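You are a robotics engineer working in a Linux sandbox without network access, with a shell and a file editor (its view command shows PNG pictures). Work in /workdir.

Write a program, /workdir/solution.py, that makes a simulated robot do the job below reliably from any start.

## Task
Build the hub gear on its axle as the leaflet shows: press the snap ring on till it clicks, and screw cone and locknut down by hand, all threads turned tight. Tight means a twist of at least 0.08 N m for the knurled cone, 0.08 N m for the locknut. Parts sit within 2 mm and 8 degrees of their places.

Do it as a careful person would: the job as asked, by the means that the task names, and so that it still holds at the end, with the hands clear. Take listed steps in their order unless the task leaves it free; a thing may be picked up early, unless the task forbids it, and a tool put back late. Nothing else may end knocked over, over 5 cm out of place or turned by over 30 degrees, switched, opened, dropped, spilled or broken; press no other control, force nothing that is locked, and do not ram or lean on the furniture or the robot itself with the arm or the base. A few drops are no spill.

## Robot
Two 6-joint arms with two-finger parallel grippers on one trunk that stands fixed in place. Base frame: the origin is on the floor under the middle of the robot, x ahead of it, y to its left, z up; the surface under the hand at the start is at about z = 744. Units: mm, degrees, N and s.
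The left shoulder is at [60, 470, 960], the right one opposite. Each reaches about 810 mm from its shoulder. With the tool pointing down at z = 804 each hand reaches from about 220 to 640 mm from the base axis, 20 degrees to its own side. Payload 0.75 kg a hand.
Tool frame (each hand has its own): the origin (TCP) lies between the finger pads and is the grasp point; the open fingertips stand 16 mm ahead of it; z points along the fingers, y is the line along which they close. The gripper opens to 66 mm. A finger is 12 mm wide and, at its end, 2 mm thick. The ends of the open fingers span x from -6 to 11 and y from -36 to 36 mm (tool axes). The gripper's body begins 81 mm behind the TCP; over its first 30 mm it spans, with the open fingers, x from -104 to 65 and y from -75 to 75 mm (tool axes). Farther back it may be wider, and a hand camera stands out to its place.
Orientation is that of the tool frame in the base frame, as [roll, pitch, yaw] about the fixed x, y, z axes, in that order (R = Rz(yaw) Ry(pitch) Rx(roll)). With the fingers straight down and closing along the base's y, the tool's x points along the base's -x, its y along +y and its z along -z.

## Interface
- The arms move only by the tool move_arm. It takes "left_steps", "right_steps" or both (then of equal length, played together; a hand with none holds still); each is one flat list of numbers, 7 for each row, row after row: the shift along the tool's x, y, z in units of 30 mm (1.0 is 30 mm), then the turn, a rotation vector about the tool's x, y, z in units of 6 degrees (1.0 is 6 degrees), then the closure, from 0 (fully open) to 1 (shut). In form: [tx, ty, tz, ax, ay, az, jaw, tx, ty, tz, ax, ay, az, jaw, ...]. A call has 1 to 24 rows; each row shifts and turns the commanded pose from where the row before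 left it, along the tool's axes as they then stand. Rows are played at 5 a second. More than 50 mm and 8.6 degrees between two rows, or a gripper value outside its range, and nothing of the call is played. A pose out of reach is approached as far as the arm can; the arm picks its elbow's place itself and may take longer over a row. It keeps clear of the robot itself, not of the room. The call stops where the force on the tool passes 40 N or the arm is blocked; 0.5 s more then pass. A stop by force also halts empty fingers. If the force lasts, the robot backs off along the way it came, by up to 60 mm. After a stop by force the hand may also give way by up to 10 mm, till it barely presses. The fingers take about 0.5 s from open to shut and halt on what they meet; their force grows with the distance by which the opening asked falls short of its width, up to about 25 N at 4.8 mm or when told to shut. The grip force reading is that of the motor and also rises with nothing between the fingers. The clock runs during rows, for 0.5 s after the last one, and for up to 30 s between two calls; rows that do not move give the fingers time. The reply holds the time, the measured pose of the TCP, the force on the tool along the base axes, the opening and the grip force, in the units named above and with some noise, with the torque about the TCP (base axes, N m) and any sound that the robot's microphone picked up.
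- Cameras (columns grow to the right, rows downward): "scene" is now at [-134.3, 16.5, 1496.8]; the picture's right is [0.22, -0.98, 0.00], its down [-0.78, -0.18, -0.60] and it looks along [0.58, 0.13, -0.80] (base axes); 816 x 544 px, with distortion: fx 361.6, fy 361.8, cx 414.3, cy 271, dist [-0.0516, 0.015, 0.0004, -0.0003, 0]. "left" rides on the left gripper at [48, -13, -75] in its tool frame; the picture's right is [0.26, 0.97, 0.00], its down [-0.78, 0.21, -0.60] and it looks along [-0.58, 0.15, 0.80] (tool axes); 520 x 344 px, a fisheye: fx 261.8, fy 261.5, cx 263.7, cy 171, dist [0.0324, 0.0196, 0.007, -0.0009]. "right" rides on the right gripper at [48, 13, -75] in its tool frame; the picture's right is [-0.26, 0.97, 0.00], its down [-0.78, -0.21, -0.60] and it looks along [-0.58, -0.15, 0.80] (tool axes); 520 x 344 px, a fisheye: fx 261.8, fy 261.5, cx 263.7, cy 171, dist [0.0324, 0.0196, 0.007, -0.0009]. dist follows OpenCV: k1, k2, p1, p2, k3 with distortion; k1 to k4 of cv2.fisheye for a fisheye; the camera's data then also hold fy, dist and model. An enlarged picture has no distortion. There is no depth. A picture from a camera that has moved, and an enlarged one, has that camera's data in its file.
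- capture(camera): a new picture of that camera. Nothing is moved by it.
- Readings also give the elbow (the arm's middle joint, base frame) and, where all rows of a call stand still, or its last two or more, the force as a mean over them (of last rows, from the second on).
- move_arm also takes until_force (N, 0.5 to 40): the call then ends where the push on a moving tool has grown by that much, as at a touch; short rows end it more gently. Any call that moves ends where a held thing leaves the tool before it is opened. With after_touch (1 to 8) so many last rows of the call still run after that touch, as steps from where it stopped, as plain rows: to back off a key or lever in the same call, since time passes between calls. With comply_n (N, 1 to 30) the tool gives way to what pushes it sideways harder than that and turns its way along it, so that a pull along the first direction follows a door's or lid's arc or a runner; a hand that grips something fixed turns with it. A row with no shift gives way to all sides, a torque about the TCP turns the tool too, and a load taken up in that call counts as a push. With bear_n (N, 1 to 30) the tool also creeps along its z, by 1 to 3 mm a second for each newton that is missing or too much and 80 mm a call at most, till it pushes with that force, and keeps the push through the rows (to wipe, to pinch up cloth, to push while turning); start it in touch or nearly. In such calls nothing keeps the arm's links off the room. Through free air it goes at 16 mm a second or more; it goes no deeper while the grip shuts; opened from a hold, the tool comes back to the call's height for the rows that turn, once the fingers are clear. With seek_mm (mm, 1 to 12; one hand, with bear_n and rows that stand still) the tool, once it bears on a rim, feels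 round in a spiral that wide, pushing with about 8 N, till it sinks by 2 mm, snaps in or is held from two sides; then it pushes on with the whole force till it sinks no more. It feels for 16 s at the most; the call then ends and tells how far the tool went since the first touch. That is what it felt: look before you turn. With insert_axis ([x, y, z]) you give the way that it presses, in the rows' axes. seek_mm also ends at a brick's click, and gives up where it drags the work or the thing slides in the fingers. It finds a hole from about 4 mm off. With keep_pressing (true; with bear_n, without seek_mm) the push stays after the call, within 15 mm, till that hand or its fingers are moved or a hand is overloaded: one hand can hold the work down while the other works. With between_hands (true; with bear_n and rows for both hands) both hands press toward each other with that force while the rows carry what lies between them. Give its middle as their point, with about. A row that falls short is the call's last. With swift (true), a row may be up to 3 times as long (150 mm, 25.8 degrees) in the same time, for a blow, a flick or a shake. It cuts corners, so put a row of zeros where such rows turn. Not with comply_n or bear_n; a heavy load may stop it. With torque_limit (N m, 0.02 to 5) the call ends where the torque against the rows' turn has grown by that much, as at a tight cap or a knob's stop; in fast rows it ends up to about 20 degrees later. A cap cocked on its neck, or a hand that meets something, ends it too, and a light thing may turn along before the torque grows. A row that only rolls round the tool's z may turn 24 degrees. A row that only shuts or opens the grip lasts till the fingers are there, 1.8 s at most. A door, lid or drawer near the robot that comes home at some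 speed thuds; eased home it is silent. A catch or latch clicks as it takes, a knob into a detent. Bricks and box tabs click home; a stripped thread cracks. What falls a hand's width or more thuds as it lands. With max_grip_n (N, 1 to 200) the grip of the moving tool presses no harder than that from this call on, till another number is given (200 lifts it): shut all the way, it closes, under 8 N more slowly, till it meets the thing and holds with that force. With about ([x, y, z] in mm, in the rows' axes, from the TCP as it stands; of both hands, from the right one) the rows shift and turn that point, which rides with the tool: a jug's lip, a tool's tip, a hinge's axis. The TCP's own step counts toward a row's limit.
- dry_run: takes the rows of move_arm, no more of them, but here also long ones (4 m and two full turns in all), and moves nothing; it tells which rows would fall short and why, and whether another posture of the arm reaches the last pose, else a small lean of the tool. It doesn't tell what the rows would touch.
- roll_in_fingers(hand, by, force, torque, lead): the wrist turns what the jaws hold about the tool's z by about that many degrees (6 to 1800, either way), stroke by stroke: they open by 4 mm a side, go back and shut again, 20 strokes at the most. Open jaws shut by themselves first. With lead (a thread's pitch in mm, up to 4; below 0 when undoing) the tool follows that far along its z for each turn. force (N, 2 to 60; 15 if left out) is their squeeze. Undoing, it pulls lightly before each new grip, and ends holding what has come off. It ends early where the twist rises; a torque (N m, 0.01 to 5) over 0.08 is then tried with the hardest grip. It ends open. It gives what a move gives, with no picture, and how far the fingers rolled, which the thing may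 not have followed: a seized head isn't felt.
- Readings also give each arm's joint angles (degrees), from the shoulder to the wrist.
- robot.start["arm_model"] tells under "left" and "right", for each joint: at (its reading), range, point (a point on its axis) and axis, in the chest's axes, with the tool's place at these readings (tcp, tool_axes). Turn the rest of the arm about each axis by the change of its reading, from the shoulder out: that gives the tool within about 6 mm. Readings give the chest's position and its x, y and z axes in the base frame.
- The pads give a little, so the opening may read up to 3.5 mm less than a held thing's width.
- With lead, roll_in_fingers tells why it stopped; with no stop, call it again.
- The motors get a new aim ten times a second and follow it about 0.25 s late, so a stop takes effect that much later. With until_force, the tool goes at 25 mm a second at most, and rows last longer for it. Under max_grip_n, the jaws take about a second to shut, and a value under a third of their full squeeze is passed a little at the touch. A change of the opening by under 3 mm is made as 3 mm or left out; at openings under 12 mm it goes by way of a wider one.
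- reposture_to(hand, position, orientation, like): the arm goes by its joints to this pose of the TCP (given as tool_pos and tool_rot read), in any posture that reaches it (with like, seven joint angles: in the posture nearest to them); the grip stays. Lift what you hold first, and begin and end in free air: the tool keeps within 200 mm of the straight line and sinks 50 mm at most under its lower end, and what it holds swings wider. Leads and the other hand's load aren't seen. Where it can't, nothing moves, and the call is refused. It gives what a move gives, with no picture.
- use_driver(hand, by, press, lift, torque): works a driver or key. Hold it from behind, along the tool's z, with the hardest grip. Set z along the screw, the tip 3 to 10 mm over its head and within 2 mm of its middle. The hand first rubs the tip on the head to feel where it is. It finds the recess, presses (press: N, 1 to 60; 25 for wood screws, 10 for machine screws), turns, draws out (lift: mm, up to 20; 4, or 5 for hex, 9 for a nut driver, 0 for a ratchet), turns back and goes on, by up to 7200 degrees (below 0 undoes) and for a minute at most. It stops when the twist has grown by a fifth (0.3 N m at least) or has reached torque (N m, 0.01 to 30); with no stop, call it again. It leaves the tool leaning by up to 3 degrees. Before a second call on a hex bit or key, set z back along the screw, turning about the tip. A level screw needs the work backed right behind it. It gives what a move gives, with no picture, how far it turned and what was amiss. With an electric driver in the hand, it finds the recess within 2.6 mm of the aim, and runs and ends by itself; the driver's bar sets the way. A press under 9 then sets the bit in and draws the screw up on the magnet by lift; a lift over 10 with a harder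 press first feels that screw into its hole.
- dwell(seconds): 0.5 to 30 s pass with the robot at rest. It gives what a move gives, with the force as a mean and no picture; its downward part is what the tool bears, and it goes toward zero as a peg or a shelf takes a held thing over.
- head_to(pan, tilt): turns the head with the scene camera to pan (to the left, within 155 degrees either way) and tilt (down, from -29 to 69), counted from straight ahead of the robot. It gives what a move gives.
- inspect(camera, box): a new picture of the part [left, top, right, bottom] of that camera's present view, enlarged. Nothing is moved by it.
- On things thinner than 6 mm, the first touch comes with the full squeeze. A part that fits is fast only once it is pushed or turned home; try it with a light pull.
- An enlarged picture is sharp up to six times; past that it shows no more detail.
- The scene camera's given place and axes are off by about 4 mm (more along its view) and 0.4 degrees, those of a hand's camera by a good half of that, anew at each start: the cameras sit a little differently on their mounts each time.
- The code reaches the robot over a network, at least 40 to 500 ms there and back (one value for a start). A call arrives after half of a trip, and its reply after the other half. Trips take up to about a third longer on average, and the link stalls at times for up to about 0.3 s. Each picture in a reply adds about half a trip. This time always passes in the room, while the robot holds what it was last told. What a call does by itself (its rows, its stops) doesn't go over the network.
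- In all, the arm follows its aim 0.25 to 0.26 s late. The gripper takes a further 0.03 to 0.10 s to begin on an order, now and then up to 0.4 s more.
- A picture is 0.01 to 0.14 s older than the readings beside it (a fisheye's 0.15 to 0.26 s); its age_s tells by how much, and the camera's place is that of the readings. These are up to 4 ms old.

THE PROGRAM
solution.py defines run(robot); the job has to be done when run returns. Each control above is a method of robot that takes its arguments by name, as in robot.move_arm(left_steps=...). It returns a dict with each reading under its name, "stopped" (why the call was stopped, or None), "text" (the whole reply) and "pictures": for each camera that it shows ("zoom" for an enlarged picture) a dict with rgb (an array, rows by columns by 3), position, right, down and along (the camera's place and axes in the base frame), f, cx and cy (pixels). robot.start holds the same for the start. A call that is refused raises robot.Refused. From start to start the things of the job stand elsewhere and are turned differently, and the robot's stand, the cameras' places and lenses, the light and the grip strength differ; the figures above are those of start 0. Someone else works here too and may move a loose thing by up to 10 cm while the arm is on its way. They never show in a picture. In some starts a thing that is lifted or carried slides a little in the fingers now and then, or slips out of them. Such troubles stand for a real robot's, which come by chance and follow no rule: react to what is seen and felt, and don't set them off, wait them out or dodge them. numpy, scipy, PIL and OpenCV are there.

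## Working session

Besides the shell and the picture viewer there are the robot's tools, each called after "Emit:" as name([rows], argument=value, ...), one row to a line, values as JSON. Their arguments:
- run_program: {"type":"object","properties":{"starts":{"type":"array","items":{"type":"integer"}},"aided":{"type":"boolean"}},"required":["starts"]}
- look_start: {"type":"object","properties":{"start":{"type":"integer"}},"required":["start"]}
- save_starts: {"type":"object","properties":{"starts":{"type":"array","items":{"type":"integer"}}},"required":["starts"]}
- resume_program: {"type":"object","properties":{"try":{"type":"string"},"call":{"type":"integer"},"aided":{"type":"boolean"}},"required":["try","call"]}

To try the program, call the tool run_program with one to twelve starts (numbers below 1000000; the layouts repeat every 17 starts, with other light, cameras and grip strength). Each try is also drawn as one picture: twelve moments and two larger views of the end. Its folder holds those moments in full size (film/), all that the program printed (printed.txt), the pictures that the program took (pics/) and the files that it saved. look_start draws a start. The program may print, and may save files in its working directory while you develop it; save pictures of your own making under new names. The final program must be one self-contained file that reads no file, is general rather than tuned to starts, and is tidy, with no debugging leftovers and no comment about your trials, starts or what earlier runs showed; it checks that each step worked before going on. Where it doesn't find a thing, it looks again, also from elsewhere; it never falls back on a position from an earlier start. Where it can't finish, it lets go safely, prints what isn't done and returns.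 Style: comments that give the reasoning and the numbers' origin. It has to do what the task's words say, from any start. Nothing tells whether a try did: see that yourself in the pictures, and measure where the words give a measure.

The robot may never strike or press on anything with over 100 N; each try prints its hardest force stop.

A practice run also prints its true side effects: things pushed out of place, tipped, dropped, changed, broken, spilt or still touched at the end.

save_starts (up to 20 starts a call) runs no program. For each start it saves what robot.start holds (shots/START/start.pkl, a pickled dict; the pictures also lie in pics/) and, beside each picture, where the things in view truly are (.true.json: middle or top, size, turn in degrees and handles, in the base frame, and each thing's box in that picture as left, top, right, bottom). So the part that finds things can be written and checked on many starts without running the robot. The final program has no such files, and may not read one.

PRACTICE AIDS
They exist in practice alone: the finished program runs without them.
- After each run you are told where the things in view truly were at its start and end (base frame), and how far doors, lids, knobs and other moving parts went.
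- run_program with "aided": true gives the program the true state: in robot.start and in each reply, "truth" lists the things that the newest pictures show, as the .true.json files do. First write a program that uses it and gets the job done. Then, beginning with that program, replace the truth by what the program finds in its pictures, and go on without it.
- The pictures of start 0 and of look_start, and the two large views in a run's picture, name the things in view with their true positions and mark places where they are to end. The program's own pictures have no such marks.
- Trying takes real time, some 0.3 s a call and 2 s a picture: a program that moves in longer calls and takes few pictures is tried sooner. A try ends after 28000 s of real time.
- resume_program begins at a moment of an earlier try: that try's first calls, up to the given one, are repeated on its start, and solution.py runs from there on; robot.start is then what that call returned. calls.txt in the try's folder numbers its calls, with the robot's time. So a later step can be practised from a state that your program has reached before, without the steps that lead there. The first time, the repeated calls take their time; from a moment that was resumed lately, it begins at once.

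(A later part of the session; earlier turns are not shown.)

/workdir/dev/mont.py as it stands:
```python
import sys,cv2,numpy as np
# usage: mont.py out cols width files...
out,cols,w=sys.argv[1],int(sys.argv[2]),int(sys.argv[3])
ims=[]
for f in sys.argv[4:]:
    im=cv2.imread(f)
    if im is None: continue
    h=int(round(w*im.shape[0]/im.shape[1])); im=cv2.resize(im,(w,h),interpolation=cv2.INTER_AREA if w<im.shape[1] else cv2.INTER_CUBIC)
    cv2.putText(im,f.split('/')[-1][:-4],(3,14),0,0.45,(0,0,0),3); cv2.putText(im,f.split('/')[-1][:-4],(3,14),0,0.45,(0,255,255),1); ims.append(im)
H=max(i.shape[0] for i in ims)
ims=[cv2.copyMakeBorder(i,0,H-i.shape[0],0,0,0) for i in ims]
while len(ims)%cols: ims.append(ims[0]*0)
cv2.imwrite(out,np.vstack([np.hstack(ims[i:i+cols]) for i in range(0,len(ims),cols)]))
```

View /workdir/runs/062_start120/film.png

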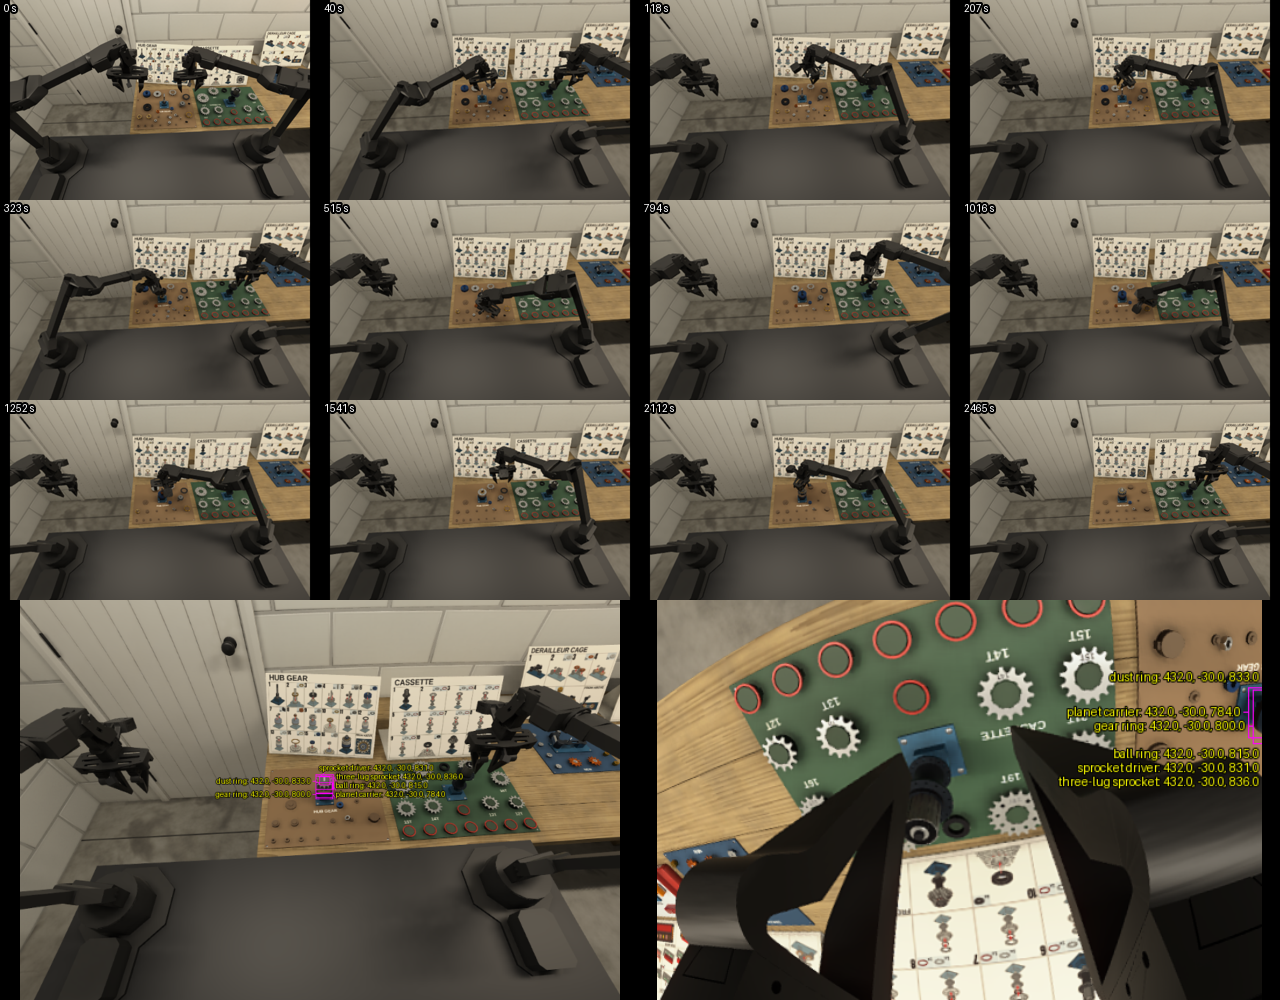

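```bash
cd /workdir && for s in 111 112 113 114 115 116 117 118 119 121 326; do echo "== $s"; awk '/choose snap ring/{f=1} /choose knurled/{f=0} f' runs/062_start$s/log.txt | grep "check snap\|press\|sink\|heard\|stroke" | cut -c1-120; done
```

```text
== 111
    sink 2:0.0 [0.14 1.82]
    sink 1:0.0 [-0.48 -0.4 ]
    check snap ring score 0.91 [ 0.03 -0.17  2.33 -0.4  -0.01 -0.  ]
  stroke snap ring right by 6 tilt -4 cost 3.0
    check snap ring score 0.92 [ 0.84  1.35  2.31  1.   -0.45  0.02]
    press 4 [-0.52 -1.22 -2.09] [3.9, 3.1, 8.8] 
    press 8 [-0.54 -1.44 -2.21] [2.5, 1.0, 10.8] 
    press 12 [-0.85 -1.92 -2.25] [-2.2, -1.2, 11.5] 
    press 16 [-0.96 -2.05 -2.56] [0.0, 1.1, 16.2] 
    heard snap
    press 20 [-1.27 -2.47 -3.82] [2.0, 2.5, 19.6] snap
== 112
    sink 1:0.0 [0.01 0.12]
    check snap ring score 0.92 [ 0.1   0.32  2.68 -1.44 -0.5  -0.01]
  stroke snap ring right by 6 tilt 2 cost 2.9
    check snap ring score 0.90 [ 0.49  0.45  2.65 -1.12 -0.26  0.01]
    press 4 [-0.15 -0.5  -1.35] [-0.2, -0.4, 5.2] 
    press 8 [-0.27 -0.53 -1.55] [-2.2, -2.6, 8.8] 
    press 12 [-0.14 -0.43 -1.75] [-1.0, -0.7, 12.9] 
    press 16 [-0.05 -0.6  -2.45] [-0.1, -0.7, 15.7] 
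    heard snap
    press 20 [ 0.02 -0.49 -2.94] [-0.2, 0.6, 17.6] snap
== 113
    sink 0:0.0 [ 0.29 -0.31]
    check snap ring score 0.90 [ 0.53 -0.21  2.61  0.06 -1.12 -0.  ]
  stroke snap ring right by 6 tilt 14 cost 3.1
    check snap ring score 0.92 [-0.91 -0.58  2.33 -0.15  0.45 -0.  ]
    press 4 [-0.49 -0.62 -1.64] [1.9, 1.7, 6.6] 
    press 8 [-0.92 -0.93 -1.73] [-1.3, -0.6, 8.0] 
    press 12 [-0.95 -0.94 -1.82] [2.7, 2.1, 11.4] 
    press 16 [-0.85 -1.04 -2.02] [4.0, 3.5, 14.4] 
    heard snap
    press 20 [-0.83 -1.   -2.82] [4.3, 1.6, 16.8] snap
== 114
    sink 1:0.0 [ 0.27 -0.21]
    check snap ring score 0.88 [ 0.51 -0.46  2.5  -0.81  0.26  0.02]
  stroke snap ring right by 6 tilt -4 cost 2.9
    check snap ring score 0.87 [ 0.68 -0.13  2.4   0.01  1.3   0.  ]
    press 4 [-0.83 -0.59 -1.15] [0.5, -0.3, 4.4] 
    press 8 [-0.88 -0.35 -1.54] [5.0, 2.2, 10.4] 
    press 12 [-0.97 -0.35 -1.53] [-0.7, -1.8, 11.5] 
    press 16 [-0.92 -0.33 -2.02] [0.3, -0.1, 14.5] 
    heard snap
    press 20 [-0.7  -0.48 -2.6 ] [3.5, 0.4, 16.6] snap
== 115
    sink 2:0.0 -2:2.2 [ 0.38 -0.03]
    check snap ring score 0.89 [ 0.25 -0.2   2.76 -0.55 -0.48  0.01]
  stroke snap ring right by 6 tilt -4 cost 2.9
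    check snap ring score 0.85 [0.51 0.15 1.96 0.2  1.24 0.03]
    press 4 [ 0.65  0.47 -0.13] [0.3, 0.3, 1.2] 
    press 8 [-0.24 -0.47 -1.26] [-1.3, -3.0, 6.3] 
    press 12 [-0.14 -0.16 -1.56] [2.2, 3.0, 11.6] 
    press 16 [-0.29 -0.35 -1.58] [0.7, -0.3, 13.4] 
    press 20 [-0.23  0.04 -2.2 ] [2.7, 2.4, 16.7] 
    heard snap
    press 24 [ 0.12 -0.35 -2.92] [2.2, -0.6, 18.3] snap
== 116
    sink 0:0.0 [-0.62 -0.25]
    check snap ring score 0.92 [ 0.14 -0.13  3.31 -1.04  2.43 -0.02]
  stroke snap ring left by 6 tilt -4 cost 3.0
    check snap ring score 0.85 [-0.01  0.32  2.06  0.18  0.15 -0.  ]
    press 4 [-0.51  0.93 -1.42] [-0.9, 2.7, 4.9] 
    press 8 [-0.41  0.85 -1.51] [1.1, -1.0, 8.3] 
    press 12 [-0.44  0.94 -1.83] [0.0, 1.2, 12.3] 
    press 16 [-0.49  1.01 -2.26] [0.7, 0.6, 15.8] 
    heard snap
    press 20 [-0.2   0.99 -2.77] [4.1, -2.7, 20.5] snap
== 117
    sink 0:0.0 [ 0.09 -0.08]
    check snap ring score 0.91 [-0.23 -0.27  2.4  -0.32 -0.64  0.01]
  stroke snap ring right by 6 tilt 14 cost 3.0
    check snap ring score 0.91 [-1.31 -0.9   1.55 -0.06  0.1  -0.  ]
    press 4 [-0.15  0.06 -1.24] [0.5, 1.4, 6.2] 
    press 8 [-0.44 -0.49 -1.42] [0.8, 2.2, 8.1] 
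    press 12 [-0.74 -0.75 -1.76] [0.2, 0.0, 10.8] 
    press 16 [-0.62 -0.72 -2.08] [4.0, 4.5, 16.7] 
    heard snap
    press 20 [-1.29 -1.49 -3.01] [2.1, 1.7, 15.9] snap
== 118
    sink -0:0.0 [-0.4  -0.55]
    check snap ring score 0.86 [-0.13 -0.9   2.77 -0.29  1.11 -0.01]
  stroke snap ring right by 6 tilt 14 cost 3.1
    check snap ring score 0.89 [-1.48 -0.35  2.19 -0.01  0.04  0.  ]
    press 4 [ 0.4  -0.65 -1.53] [3.2, 2.8, 7.4] 
    press 8 [ 0.11 -1.1  -1.71] [0.8, 0.7, 9.3] 
    press 12 [ 0.01 -1.12 -1.8 ] [0.7, 0.0, 10.0] 
    press 16 [ 0.03 -1.09 -1.92] [5.3, 6.7, 14.8] 
    press 20 [ 0.11 -1.12 -2.  ] [4.0, 4.2, 16.4] 
    heard snap
    press 24 [ 0.03 -1.35 -3.2 ] [2.2, 3.3, 17.8] snap
== 119
    sink 1:0.0 [-0.07 -0.12]
    check snap ring score 0.93 [-0.1  -0.71  2.31  1.68  0.71  0.  ]
  stroke snap ring left by 6 tilt 2 cost 2.9
    check snap ring score 0.91 [-0.53  0.05  1.89  0.12  0.31  0.  ]
    press 4 [ 0.11 -0.25 -1.52] [1.7, -1.5, 7.7] 
    press 8 [-0.74  0.38 -1.42] [-1.5, 2.1, 8.8] 
    press 12 [-0.54  0.18 -1.52] [1.2, -0.5, 12.4] 
    press 16 [-0.64  0.18 -1.81] [0.6, -0.5, 15.6] 
    heard snap
    press 20 [-0.43  0.68 -2.81] [0.1, 1.2, 18.5] snap
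== 121
    sink 0:0.0 [ 0.08 -0.14]
    check snap ring score 0.90 [ 0.6   0.24  2.94 -0.57  1.16  0.  ]
  stroke snap ring right by 6 tilt 14 cost 3.0
    check snap ring score 0.90 [-0.76 -0.63  2.18  0.03 -0.22 -0.  ]
    press 4 [ 0.28 -0.31 -1.21] [1.2, 0.9, 7.1] 
    press 8 [ 0.   -0.61 -1.37] [-1.4, -2.2, 9.1] 
    press 12 [ 0.07 -0.53 -1.59] [2.8, 2.5, 14.0] 
    press 16 [ 0.07 -0.63 -1.69] [3.2, 2.7, 15.9] 
    heard snap
    press 20 [-0.01 -0.7  -2.9 ] [2.8, 1.9, 18.5] snap
== 326
    sink -1:0.0 [-0.42 -0.12]
    check snap ring score 0.89 [-0.48 -0.35  2.23  0.21 -0.02  0.  ]
  stroke snap ring right by 6 tilt -16 cost 3.2
    check snap ring score 0.93 [ 0.74 -0.31  3.17 -0.02  0.33  0.01]
    press 4 [-0.77 -1.82 -2.36] [-0.4, -0.4, 6.4] 
    press 8 [-0.94 -2.19 -2.75] [-0.4, 1.4, 10.4] 
    press 12 [-0.9  -2.22 -2.73] [3.4, 4.1, 13.4] 
    press 16 [-1.13 -2.11 -3.09] [1.3, 3.1, 15.3] 
    heard snap
    press 20 [-1.86 -2.23 -3.86] [2.6, 3.8, 19.4] snap
```

```bash
cd /workdir && sed -n 282,370p runs/062_start120/log.txt | cut -c1-170; sed -n 427,502p runs/062_start120/log.txt | cut -c1-170
```

```text
  choose bronze clutch direct 4.0 pick 1.1 seat 2.6 lean 0
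    loose bronze clutch score 0.66 lean 0 [ 0.1  -1.12 -1.8 ] [371.54  12.95 743.52]
  pick bronze clutch right cost 4.1 b 102 tilt -10 turn 180 lift 2.0 slope 0
    approach [-0.4 -0.4  1.3] [-0.2  0.4  0.2] [ 0.4 -0.2  0. ] [-0.1  0.  -0.4] elbow 59 [ 0.14 -0.14  1.  ] 0.4
    shut: miss [-0.07 -0.05 -0.35] 
    shut: width 20.7 of 22
    held bronze clutch score 0.70 w 20.7 [ 0.2   0.26 -0.16 -0.85  0.1   4.2 ]
    held bronze clutch score 0.69 w 20.7 [ 0.    0.01  0.02 -0.02 -0.   -0.05]
    stand 0.83 n 164 [ 0.16 -0.07  0.48  0.03 -0.01 -0.15]
    approach [-1.  -0.1  0.4] [-0.2  0.8  1.3] [ 0.1 -0.7  0.5] [-0.5  0.3  0. ] elbow 60 [-0.07  0.14  1.  ] 0.4
    sink 51:0.0 47:0.5 43:-0.4 38:0.4 34:0.4 30:0.8 26:0.3 22:0.1 18:0.0 13:0.4 9:0.5 5:-0.2 0:1.0 -2:3.9 [ 0.54 -0.01]
    attempt 0: above 1.4 lift 2.0 mouth 54
    held bronze clutch score 0.65 w 20.7 [-0.03 -0.01  0.06  0.04  0.29  0.15]
    check bronze clutch score 0.69 [ 0.01 -0.16  5.2   1.81 -3.24  0.1 ]
    check bronze clutch score 0.72 [-0.28  0.12  5.09  1.93 -3.31  4.31]
NOT SEATED bronze clutch
== checkpoint 11_772 call 772
  choose bronze clutch direct 4.3 pick 1.7 seat 2.6 lean 4
    loose bronze clutch score 0.66 lean 4 [ 0.29 -0.09 -0.37] [429.37 -32.02 810.59]
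  pick bronze clutch right cost 4.4 b 102 tilt -10 turn 180 lift 2.0 slope 0
    approach [ 0.6 -0.3  1.9] [-0.1 -0.4  0.7] [ 0.2 -0.1  0.5] [0.5 0.3 0.2] elbow 68 [ 0.05 -0.14  1.  ] 0.4
    shut: miss [0.04 0.6  0.23] 
    shut: width 20.6 of 22
    held bronze clutch score 0.67 w 20.6 [ 0.24  0.29  0.1   0.2  -0.01 -1.74]
    held bronze clutch score 0.72 w 20.6 [ 0.01 -0.02 -0.01  0.02 -0.05  0.07]
    stand 0.83 n 167 [ 0.09 -0.35  0.41  0.03 -0.04 -0.11]
    approach [0.5 0.4 1.9] [-0.3  0.2  0.2] [-0.8 -0.1 -0.9] [-0.2  0.   0.6] elbow 59 [-0.08  0.14  1.  ] 0.3
    sink 52:0.0 47:0.3 43:1.1 40:0.2 35:0.1 31:0.7 27:-0.2 23:0.2 18:0.2 14:0.8 10:0.1 6:0.0 1:1.5 -2:4.3 [0.7  0.22]
    attempt 0: above 2.6 lift 2.0 mouth 54
    held bronze clutch score 0.73 w 20.6 [-0.26  0.03  1.13 -0.04 -0.01  0.37]
    stand 0.82 n 161 [-0.03 -0.45  0.4  -0.02 -0.01 -0.09]
    approach [ 0.1 -0.3  2. ] [0.  0.3 1. ] [-0.4  0.2 -0.1] [0.3 0.5 0. ] elbow 59 [-0.08  0.14  1.  ] 0.4
    sink 51:0.0 47:0.4 42:0.8 39:0.6 35:0.4 31:0.3 27:-0.5 22:0.2 18:-0.0 13:0.2 9:0.2 5:0.1 0:1.6 -2:4.1 [ 0.61 -0.  ]
    attempt 1: above 1.6 lift 2.0 mouth 54
    held bronze clutch score 0.68 w 20.6 [ 0.01 -0.02  0.    0.16  0.07  0.19]
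    check bronze clutch score 0.69 [ 0.16  0.36  5.24  1.63 -3.46  4.54]
    check bronze clutch score 0.73 [ 0.1   0.46  5.27  1.97 -3.4   4.29]
NOT SEATED bronze clutch
== checkpoint 11_842 call 842
  choose bronze clutch direct 4.4 pick 1.6 seat 2.6 lean 4
    loose bronze clutch score 0.68 lean 4 [ 0.34 -0.16 -0.31] [429.62 -32.08 810.75]
  pick bronze clutch right cost 4.4 b 96 tilt -10 turn 180 lift 2.0 slope 0
    approach [ 0.4 -0.4  2.4] [0.2 0.2 0.6] [-0.1  0.3  0.5] [-0.1  0.4 -0.1] elbow 68 [ 0.05 -0.14  1.  ] 0.5
    shut: miss [-0.36  0.21 -0.07] 
    shut: width 20.6 of 22
    held bronze clutch score 0.65 w 20.6 [ 0.18  0.26  0.19 -0.71  0.14  3.78]
    held bronze clutch score 0.70 w 20.6 [ 0.02 -0.   -0.02  0.03 -0.04  0.05]
    stand 0.81 n 168 [-0.06 -0.62  0.36 -0.08 -0.03 -0.04]
    approach [-0.5  0.6  0.9] [-0.2  0.7  1.3] [ 1.1 -0.3  0.6] [0.4 0.6 0.2] elbow 58 [-0.08  0.14  1.  ] 0.4
    sink 51:0.0 47:-0.3 42:-0.3 38:-0.2 33:-0.5 29:-0.1 24:-0.1 20:-0.2 15:0.0 11:-0.1 6:-0.1 2:0.2 -2:3.9 [0.75 0.11]
    attempt 0: above 1.4 lift 2.0 mouth 54
    held bronze clutch score 0.68 w 20.6 [-0.02 -0.05 -0.05  0.33 -0.06  0.36]
    check bronze clutch score 0.70 [ 0.41  0.3   5.08  1.28 -3.56  0.1 ]
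    check bronze clutch score 0.72 [-0.05  0.71  5.31  1.37 -3.54  4.39]
NOT SEATED bronze clutch
== checkpoint 11_888 call 888
  choose bronze clutch direct 4.3 pick 1.5 seat 2.6 lean 4
    loose bronze clutch score 0.70 lean 4 [ 0.46 -0.43 -0.18] [429.53 -32.2  810.88]
  pick bronze clutch right cost 4.3 b 90 tilt -4 turn 180 lift 2.0 slope 0
    approach [-0.2 -0.2  1.8] [0.1 0.1 1.4] [0.4 0.  0. ] [ 0.6  0.5 -0.3] elbow 60 [ 0.02 -0.14  1.  ] 0.5
    shut: miss [-0.05  0.8  -0.26] 
    shut: width 20.6 of 22
    held bronze clutch score 0.70 w 20.6 [ 0.2   0.25  0.42  0.15  0.12 -0.25]
    held bronze clutch score 0.73 w 20.6 [ 0.   -0.02 -0.    0.08 -0.05 -0.  ]
    stand 0.81 n 215 [ 0.04 -0.37  0.41 -0.04 -0.05  0.02]
    approach [0.4 0.2 1.1] [-0.2  0.2  0.7] [ 0.3 -0.3  0.2] [-0.3 -0.5  0.6] elbow 49 [-0.11  0.14  1.  ] 0.4
    sink 52:0.0 47:-0.2 43:-1.0 38:0.2 34:-0.1 29:0.3 25:-0.1 21:-0.2 16:-0.2 12:0.3 7:0.7 4:0.1 -1:2.0 -2:3.6 [0.66 0.02]
    attempt 0: above 1.1 lift 2.0 mouth 54
    held bronze clutch score 0.68 w 20.6 [-0.01 -0.03  0.05  0.11  0.07  0.07]
    check bronze clutch score 0.71 [ 0.43  0.2   5.31  1.03 -4.    0.53]
    check bronze clutch score 0.71 [ 0.18  0.46  4.98  1.18 -4.1   0.35]
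NOT SEATED bronze clutch
== checkpoint 11_935 call 935
  choose bronze clutch direct 4.2 pick 1.5 seat 2.6 lean 4
    loose bronze clutch score 0.69 lean 4 [ 0.24 -0.41 -0.1 ] [429.62 -32.23 810.68]
  pick bronze clutch right cost 4.3 b 96 tilt -10 turn 180 lift 2.0 slope 0
    approach [0.5 0.3 1. ] [-0.4 -0.3  0.5] [ 0.  -0.1  0.3] [ 0.4  0.4 -0.4] elbow 67 [ 0.04 -0.14  1.  ] 0.3
    shut: miss [-0.05  0.53 -0.36] 
    shut: width 20.6 of 22
    held bronze clutch score 0.67 w 20.6 [ 0.05  0.3  -0.06 -0.01  0.17 -0.25]
    held bronze clutch score 0.71 w 20.6 [-0.02  0.03  0.02 -0.18 -0.13 -0.03]
    stand 0.81 n 166 [ 0.06 -0.3   0.27 -0.02 -0.04  0.03]
    approach [-0.7  0.   0.7] [-0.3  0.3 -1.1] [ 0.8 -0.1  1.4] [-0.1  0.1  0.3] elbow 58 [-0.08  0.14  1.  ] 0.2
    sink 51:0.0 47:0.0 42:-0.3 38:0.4 34:-0.5 29:0.7 25:0.2 21:0.9 18:0.9 14:0.7 10:0.2 6:0.5 2:1.5 -1:2.3 -3:3.3 -4:2.2 [ 0.31 -0.56]
    attempt 0: above -1.4 lift 2.0 mouth 54
    held bronze clutch score 0.64 w 20.6 [-0.02 -0.07  0.05  0.29  0.03  0.08]
    check bronze clutch score 0.67 [ 0.07  0.15  0.74 -0.22  0.02 -4.15]
== checkpoint 12_980 call 980
  choose ball ring direct 4.3 pick 2.1 seat 1.6 lean 0
  choose sprocket driver direct 2.5 pick 0.8 seat 1.5 lean 1
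    loose sprocket driver score 0.84 lean 1 [0.72 0.1  0.91] [ 422.96 -160.73  745.21]
  pick sprocket driver right cost 2.4 b 288 tilt -10 turn 0 lift 0.0 slope 0
    approach [ 0.1 -0.4 -0.5] [ 0.2 -0.2 -0.1] [-0.2 -0.3  0.5] [-0.2  0.4 -0.6] elbow 86 [ 0.22 -0.14  1.  ] 0.2
    shut: miss [-0.36  0.18 -0.61] 
    shut: width 40.8 of 42.1
    held sprocket driver score 0.85 w 40.8 [ 0.16  0.28  0.13  0.03 -0.03  0.06]
    held sprocket driver score 0.76 w 33.9 [-1.55  1.68  8.61 -5.41 -1.41 -0.05]
    stand 0.85 n 108 [ 0.1  -0.48  0.35 -0.02 -0.03 -0.18]
    approach [-1.5  0.8 -0.8] [-1.2  0.4 -0.8] [ 0.  -0.3  0.7] [1.1 0.2 0.8] elbow 65 [-0.08  0.14  1.  ] 0.1
    sink 40:0.0 35:0.0 31:-0.0 26:-0.1 22:0.1 17:-0.5 13:-0.9 8:-0.7 4:-0.7 -1:0.2 -2:1.3 [0.22 0.39]
    attempt 0: above -1.2 lift 0.0 mouth 40
    held sprocket driver score 0.80 w 33.9 [-0.14  0.02 -0.01  0.01 -0.39  0.  ]
    check sprocket driver score 0.72 [-0.28  0.38  1.05 -0.11  0.26  0.05]
== checkpoint 15_1137 call 1137
  choose dust ring direct 2.8 pick 1.2 seat 1.4 lean 0
    loose dust ring score 0.83 lean 1 [ 2.6  -0.03 -0.14] [ 489.35 -197.25  753.1 ]
  pick dust ring right cost 2.8 b 180 tilt -10 turn 108 lift 0.0 slope 0
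    approach [ 0.5 -1.   0.5] [0.3 0.4 0.6] [ 0.8 -0.   0.2] [ 0.2  0.3 -0.2] elbow 89 [ 0.22 -0.14  1.  ] 0.2
    shut: miss [-0.03  0.34 -0.23] 
    shut: width 52.4 of 54
    held dust ring score 0.80 w 52.4 [-0.11  0.44  0.11 -0.42 -0.27 -0.05]
    held dust ring score 0.82 w 52.4 [ 0.03 -0.02  0.02 -0.14 -0.26 -0.02]
    built sprocket driver score 0.83 [ 0.29 -0.12 -0.69 -0.17 -0.55  0.21]
    approach [ 0.  -0.1  1.4] [0.  0.2 0.4] [-0.4 -0.5 -0.1] [0.2 0.4 0.6] elbow 64 [-0.02  0.14  1.  ] 0.1
    sink 10:0.0 5:2.7 3:-0.4 -1:0.8 -2:1.8 [0.38 0.24]
    attempt 0: above -0.7 lift 0.0 mouth 10
    held dust ring score 0.81 w 52.4 [-0.04  0.   -0.05 -0.07 -0.61  0.01]
    check dust ring score 0.94 [-0.02  0.12  1.72  0.03  0.03 -0.  ]
== checkpoint 16_1170 call 1170
  choose three-lug sprocket direct 5.5 pick 1.5 seat 3.8 lean 0
    loose three-lug sprocket score 0.93 lean 0 [ 0.77  1.15 -0.52] [ 534.75 -101.94  754.76]
  pick three-lug sprocket right cost 5.6 b 125 tilt 14 turn 0 lift 0.0 slope 0
    approach [1.7 1.  1.6] [ 0.1 -0.1  0.4] [-0.1  0.8  0.1] [-0.1 -0.1  0.2] elbow 60 [0.13 0.14 1.  ] 0.2
    shut: miss [-0.04 -0.16  0.17] 
    shut: width 55.6 of 57
    held three-lug sprocket score 0.89 w 55.6 [-0.05  0.28 -0.37 -0.31  0.   -0.03]
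    held three-lug sprocket score 0.87 w 55.6 [ 0.02  0.02 -0.01 -0.02  0.01  0.  ]
    built sprocket driver score 0.74 [-0.08  0.73 -1.2  -0.05 -0.52  1.11]
    approach [0.4 0.2 0.3] [-0.7  0.3  0.9] [-0.1 -0.1  0.6] [0.1 0.6 0.9] elbow 68 [-0.01  0.14  1.  ] 0.2
    sink 7:0.0 2:4.7 [0.57 1.63]
    attempt 0: above 7.1 lift 0.0 mouth 7
    held three-lug sprocket score 0.88 w 55.6 [ 0.03 -0.01 -0.03 -0.01  1.28  0.05]
    built sprocket driver score 0.76 [-0.71  0.77 -1.12  0.54 -0.58  0.95]
    approach [ 0.2 -0.1  1.4] [-0.2  0.5  0.5] [0.3 0.2 0.4] [0.4 0.9 1.3] elbow 70 [0.   0.14 1.  ] 0.3
    sink 7:0.0 3:4.0 [0.74 1.83]
    attempt 1: above 6.7 lift 0.0 mouth 7
    held three-lug sprocket score 0.87 w 55.6 [ 0.05  0.   -0.06  0.    1.38  0.03]
    built sprocket driver score 0.78 [-0.6   0.88 -1.19  0.58 -0.56  0.89]
    approach [0.8 0.  0.9] [ 0.1  0.3 -0. ] [-0.6 -0.2  0.8] [0.1 0.6 1.4] elbow 72 [0.01 0.14 1.  ] 0.5
    sink 7:0.0 3:4.0 [1.79 2.09]
    attempt 2: above 6.8 lift 0.0 mouth 7
    held three-lug sprocket score 0.87 w 55.6 [ 0.06 -0.01 -0.08  0.01  1.97  0.06]
    built sprocket driver score 0.77 [ 0.12  1.2  -0.67  0.71 -0.7   0.98]
    approach [-1.  -0.4 -2.2] [-0.7 -0.2  0.2] [1.  0.  2.3] [0.6 0.  0.6] elbow 75 [0.02 0.14 1.  ] 0.6
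    sink 7:0.0 2:4.4 [0.17 1.35]
    attempt 3: above 6.5 lift 0.0 mouth 7
    held three-lug sprocket score 0.86 w 55.6 [ 0.04  0.   -0.09  0.03  2.21  0.07]
    built sprocket driver score 0.78 [-0.69  0.78 -0.86  0.61 -0.27  1.17]
    approach [-1.1  0.4  1.5] [ 0.9 -0.5  0.7] [-0.2 -0.1 -0.1] [ 0.3  0.1 -0. ] elbow 77 [0.03 0.14 1.  ] 0.6
    sink 6:0.0 1:1.4 -2:4.9 -4:5.9 [ 1.12 -0.22]
    attempt 4: above 2.3 lift 0.0 mouth 7
    held three-lug sprocket score 0.86 w 55.5 [1.21 0.02 2.68 0.62 0.57 1.88]
    built sprocket driver score 0.77 [-0.49  0.89 -1.    0.47 -0.39  0.63]
    approach [0.5 0.2 1.6] [-0.1  0.6  0.3] [-0.3 -0.2 -0.1] [-0.1 -0.8  0.9] elbow 78 [0.03 0.14 1.  ] 0.6
    sink 7:0.0 2:4.0 0:5.9 [1.67 1.18]
    attempt 5: above 6.3 lift 0.0 mouth 7
    held three-lug sprocket score 0.86 w 55.5 [ 0.11 -0.   -0.03 -0.18  2.91  0.03]
    built sprocket driver score 0.79 [-0.71  0.27 -1.09  0.52 -0.33  0.77]
    approach [-0.3 -0.5 -0.9] [0.3 0.6 0.7] [0.6 0.2 0.1] [-0.2 -0.6  1.1] elbow 82 [0.05 0.14 1.  ] 0.4
    sink 7:0.0 3:4.1 1:0.7 -2:2.3 [ 0.3  -0.88]
    attempt 6: above -0.2 lift 0.0 mouth 7
    held three-lug sprocket score 0.85 w 55.5 [ 0.01  0.01  0.01 -0.02  0.17 -0.01]
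    check three-lug sprocket score 0.92 [ 0.08 -0.24  1.99  0.25 -0.11  0.12]
== checkpoint 17_1273 call 1273
  choose snap ring direct 5.3 pick 2.5 seat 2.6 lean 1
```

```bash
cd /workdir && ls runs/062_start120/dbg | grep -n "snap" | head -14; ls runs/062_start121/dbg | grep "snap"; grep -n "SNAP" src/30_shapes.py; sed -n 1285,1345p runs/062_start120/calls.txt | cut -c1-150
```

```text
225:225_far-snap-ring.jpg
226:226_far-snap-ring.jpg
227:227_held-snap-ring.jpg
235:235_far-snap-ring.jpg
236:236_held-snap-ring.jpg
237:237_held-snap-ring.jpg
239:239_held-snap-ring.jpg
240:240_check-snap-ring.jpg
241:241_check-snap-ring.jpg
242:242_check-snap-ring.jpg
243:243_check-snap-ring.jpg
249:249_check-snap-ring.jpg
250:250_check-snap-ring.jpg
251:251_check-snap-ring.jpg
152_far-snap-ring.jpg
153_far-snap-ring.jpg
154_held-snap-ring.jpg
155_held-snap-ring.jpg
157_held-snap-ring.jpg
158_check-snap-ring.jpg
159_check-snap-ring.jpg
228:SNAP_RING = Kind("snap ring", 1, snap_ring_shape(), 20.25, 3, 0, 6, "brass", (17.6, 20.2, 2.5), -0.7, all_round(40.6))
233:         SNAP_RING, CONE, NUT)
245:        (SPROCKET, 105, -70, 21, 10, 14.7, 13), (SNAP_RING, -98, -160, 18, 10, 17.2, 12.5)]
1285 1772.0 s move_arm
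1286 1773.0 s move_arm
1287 1774.9 s move_arm
1288 1775.7 s move_arm
1289 1775.8 s inspect
1290 1779.4 s move_arm
1291 1780.4 s move_arm
1292 1782.4 s move_arm
1293 1783.2 s reposture_to
1294 1784.2 s move_arm
1295 1786.2 s move_arm
1296 1787.1 s reposture_to
1297 1790.9 s move_arm
1298 1791.0 s inspect
1299 1791.1 s inspect
1300 1791.2 s inspect
1301 1791.3 s inspect
1302 1791.6 s inspect
1303 1797.5 s move_arm
1304 1798.3 s move_arm
1305 1798.4 s inspect
1306 1803.9 s move_arm
1307 1805.1 s move_arm
1308 1805.9 s move_arm
1309 1806.0 s inspect
1310 1814.4 s move_arm
1311 1815.8 s move_arm
1312 1816.6 s move_arm
1313 1816.7 s inspect
1314 1819.1 s move_arm
1315 1820.0 s move_arm
1316 1820.9 s move_arm
1317 1821.7 s move_arm
1318 1822.5 s move_arm
1319 1824.0 s move_arm
1320 1825.7 s move_arm
1321 1826.6 s move_arm
1322 1826.7 s inspect
1323 1831.0 s move_arm
1324 1831.8 s move_arm
1325 1831.9 s inspect
1326 1833.0 s move_arm
1327 1833.1 s inspect
1328 1834.5 s move_arm
1329 1835.6 s move_arm
1330 1836.3 s move_arm
1331 1837.2 s move_arm
1332 1838.0 s move_arm
1333 1838.8 s move_arm
1334 1838.9 s inspect
1335 1840.0 s move_arm
1336 1841.3 s move_arm
1337 1843.1 s move_arm
1338 1843.9 s move_arm
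1339 1843.9 s inspect
1340 1846.5 s move_arm
1341 1847.3 s move_arm
1342 1847.4 s inspect
1343 1848.8 s move_arm
1344 1849.8 s move_arm
1345 1850.6 s move_arm
```

```bash
cd /workdir && D=runs/062_start120/dbg; E=runs/062_start121/dbg; python3 dev/mont.py m0.png 4 400 $D/225_far-snap-ring.jpg $D/227_held-snap-ring.jpg $D/235_far-snap-ring.jpg $D/237_held-snap-ring.jpg $D/240_check-snap-ring.jpg $D/241_check-snap-ring.jpg $E/158_check-snap-ring.jpg $E/159_check-snap-ring.jpg; grep -n -A12 "def snap_ring_shape" src/30_shapes.py
```

```text
129:def snap_ring_shape():
130-    s = Shape().circle(17.57, 2.8).circle(20.15, 2.8).circle(17.52, 0.55).circle(20.24, 0.55)
131-    return s.tube(17.57, 20.15, 0.55, 2.8)
132-
133-
134-def cone_shape():
135-    s = Shape().circle(11.86, 9).circle(5.39, 9, step=0.6).circle(4.97, 8.56)
136-    return s.circle(12.16, 1.4).barrel(12.21, 2, 8).tube(4.97, 11.86, 1.4, 8.56).tube(5.39, 11.86, 1.4, 9)
137-
138-
139-def nut_shape():
140-    corners = np.array([polar(9.87, 60 * k)[:2] for k in range(6)])
141-    s = Shape().circle(5.76, 8, step=0.6).circle(4.97, 7.25).outline(corners, 0.4).tube(4.97, 8.54, 0.4, 7.25)
```

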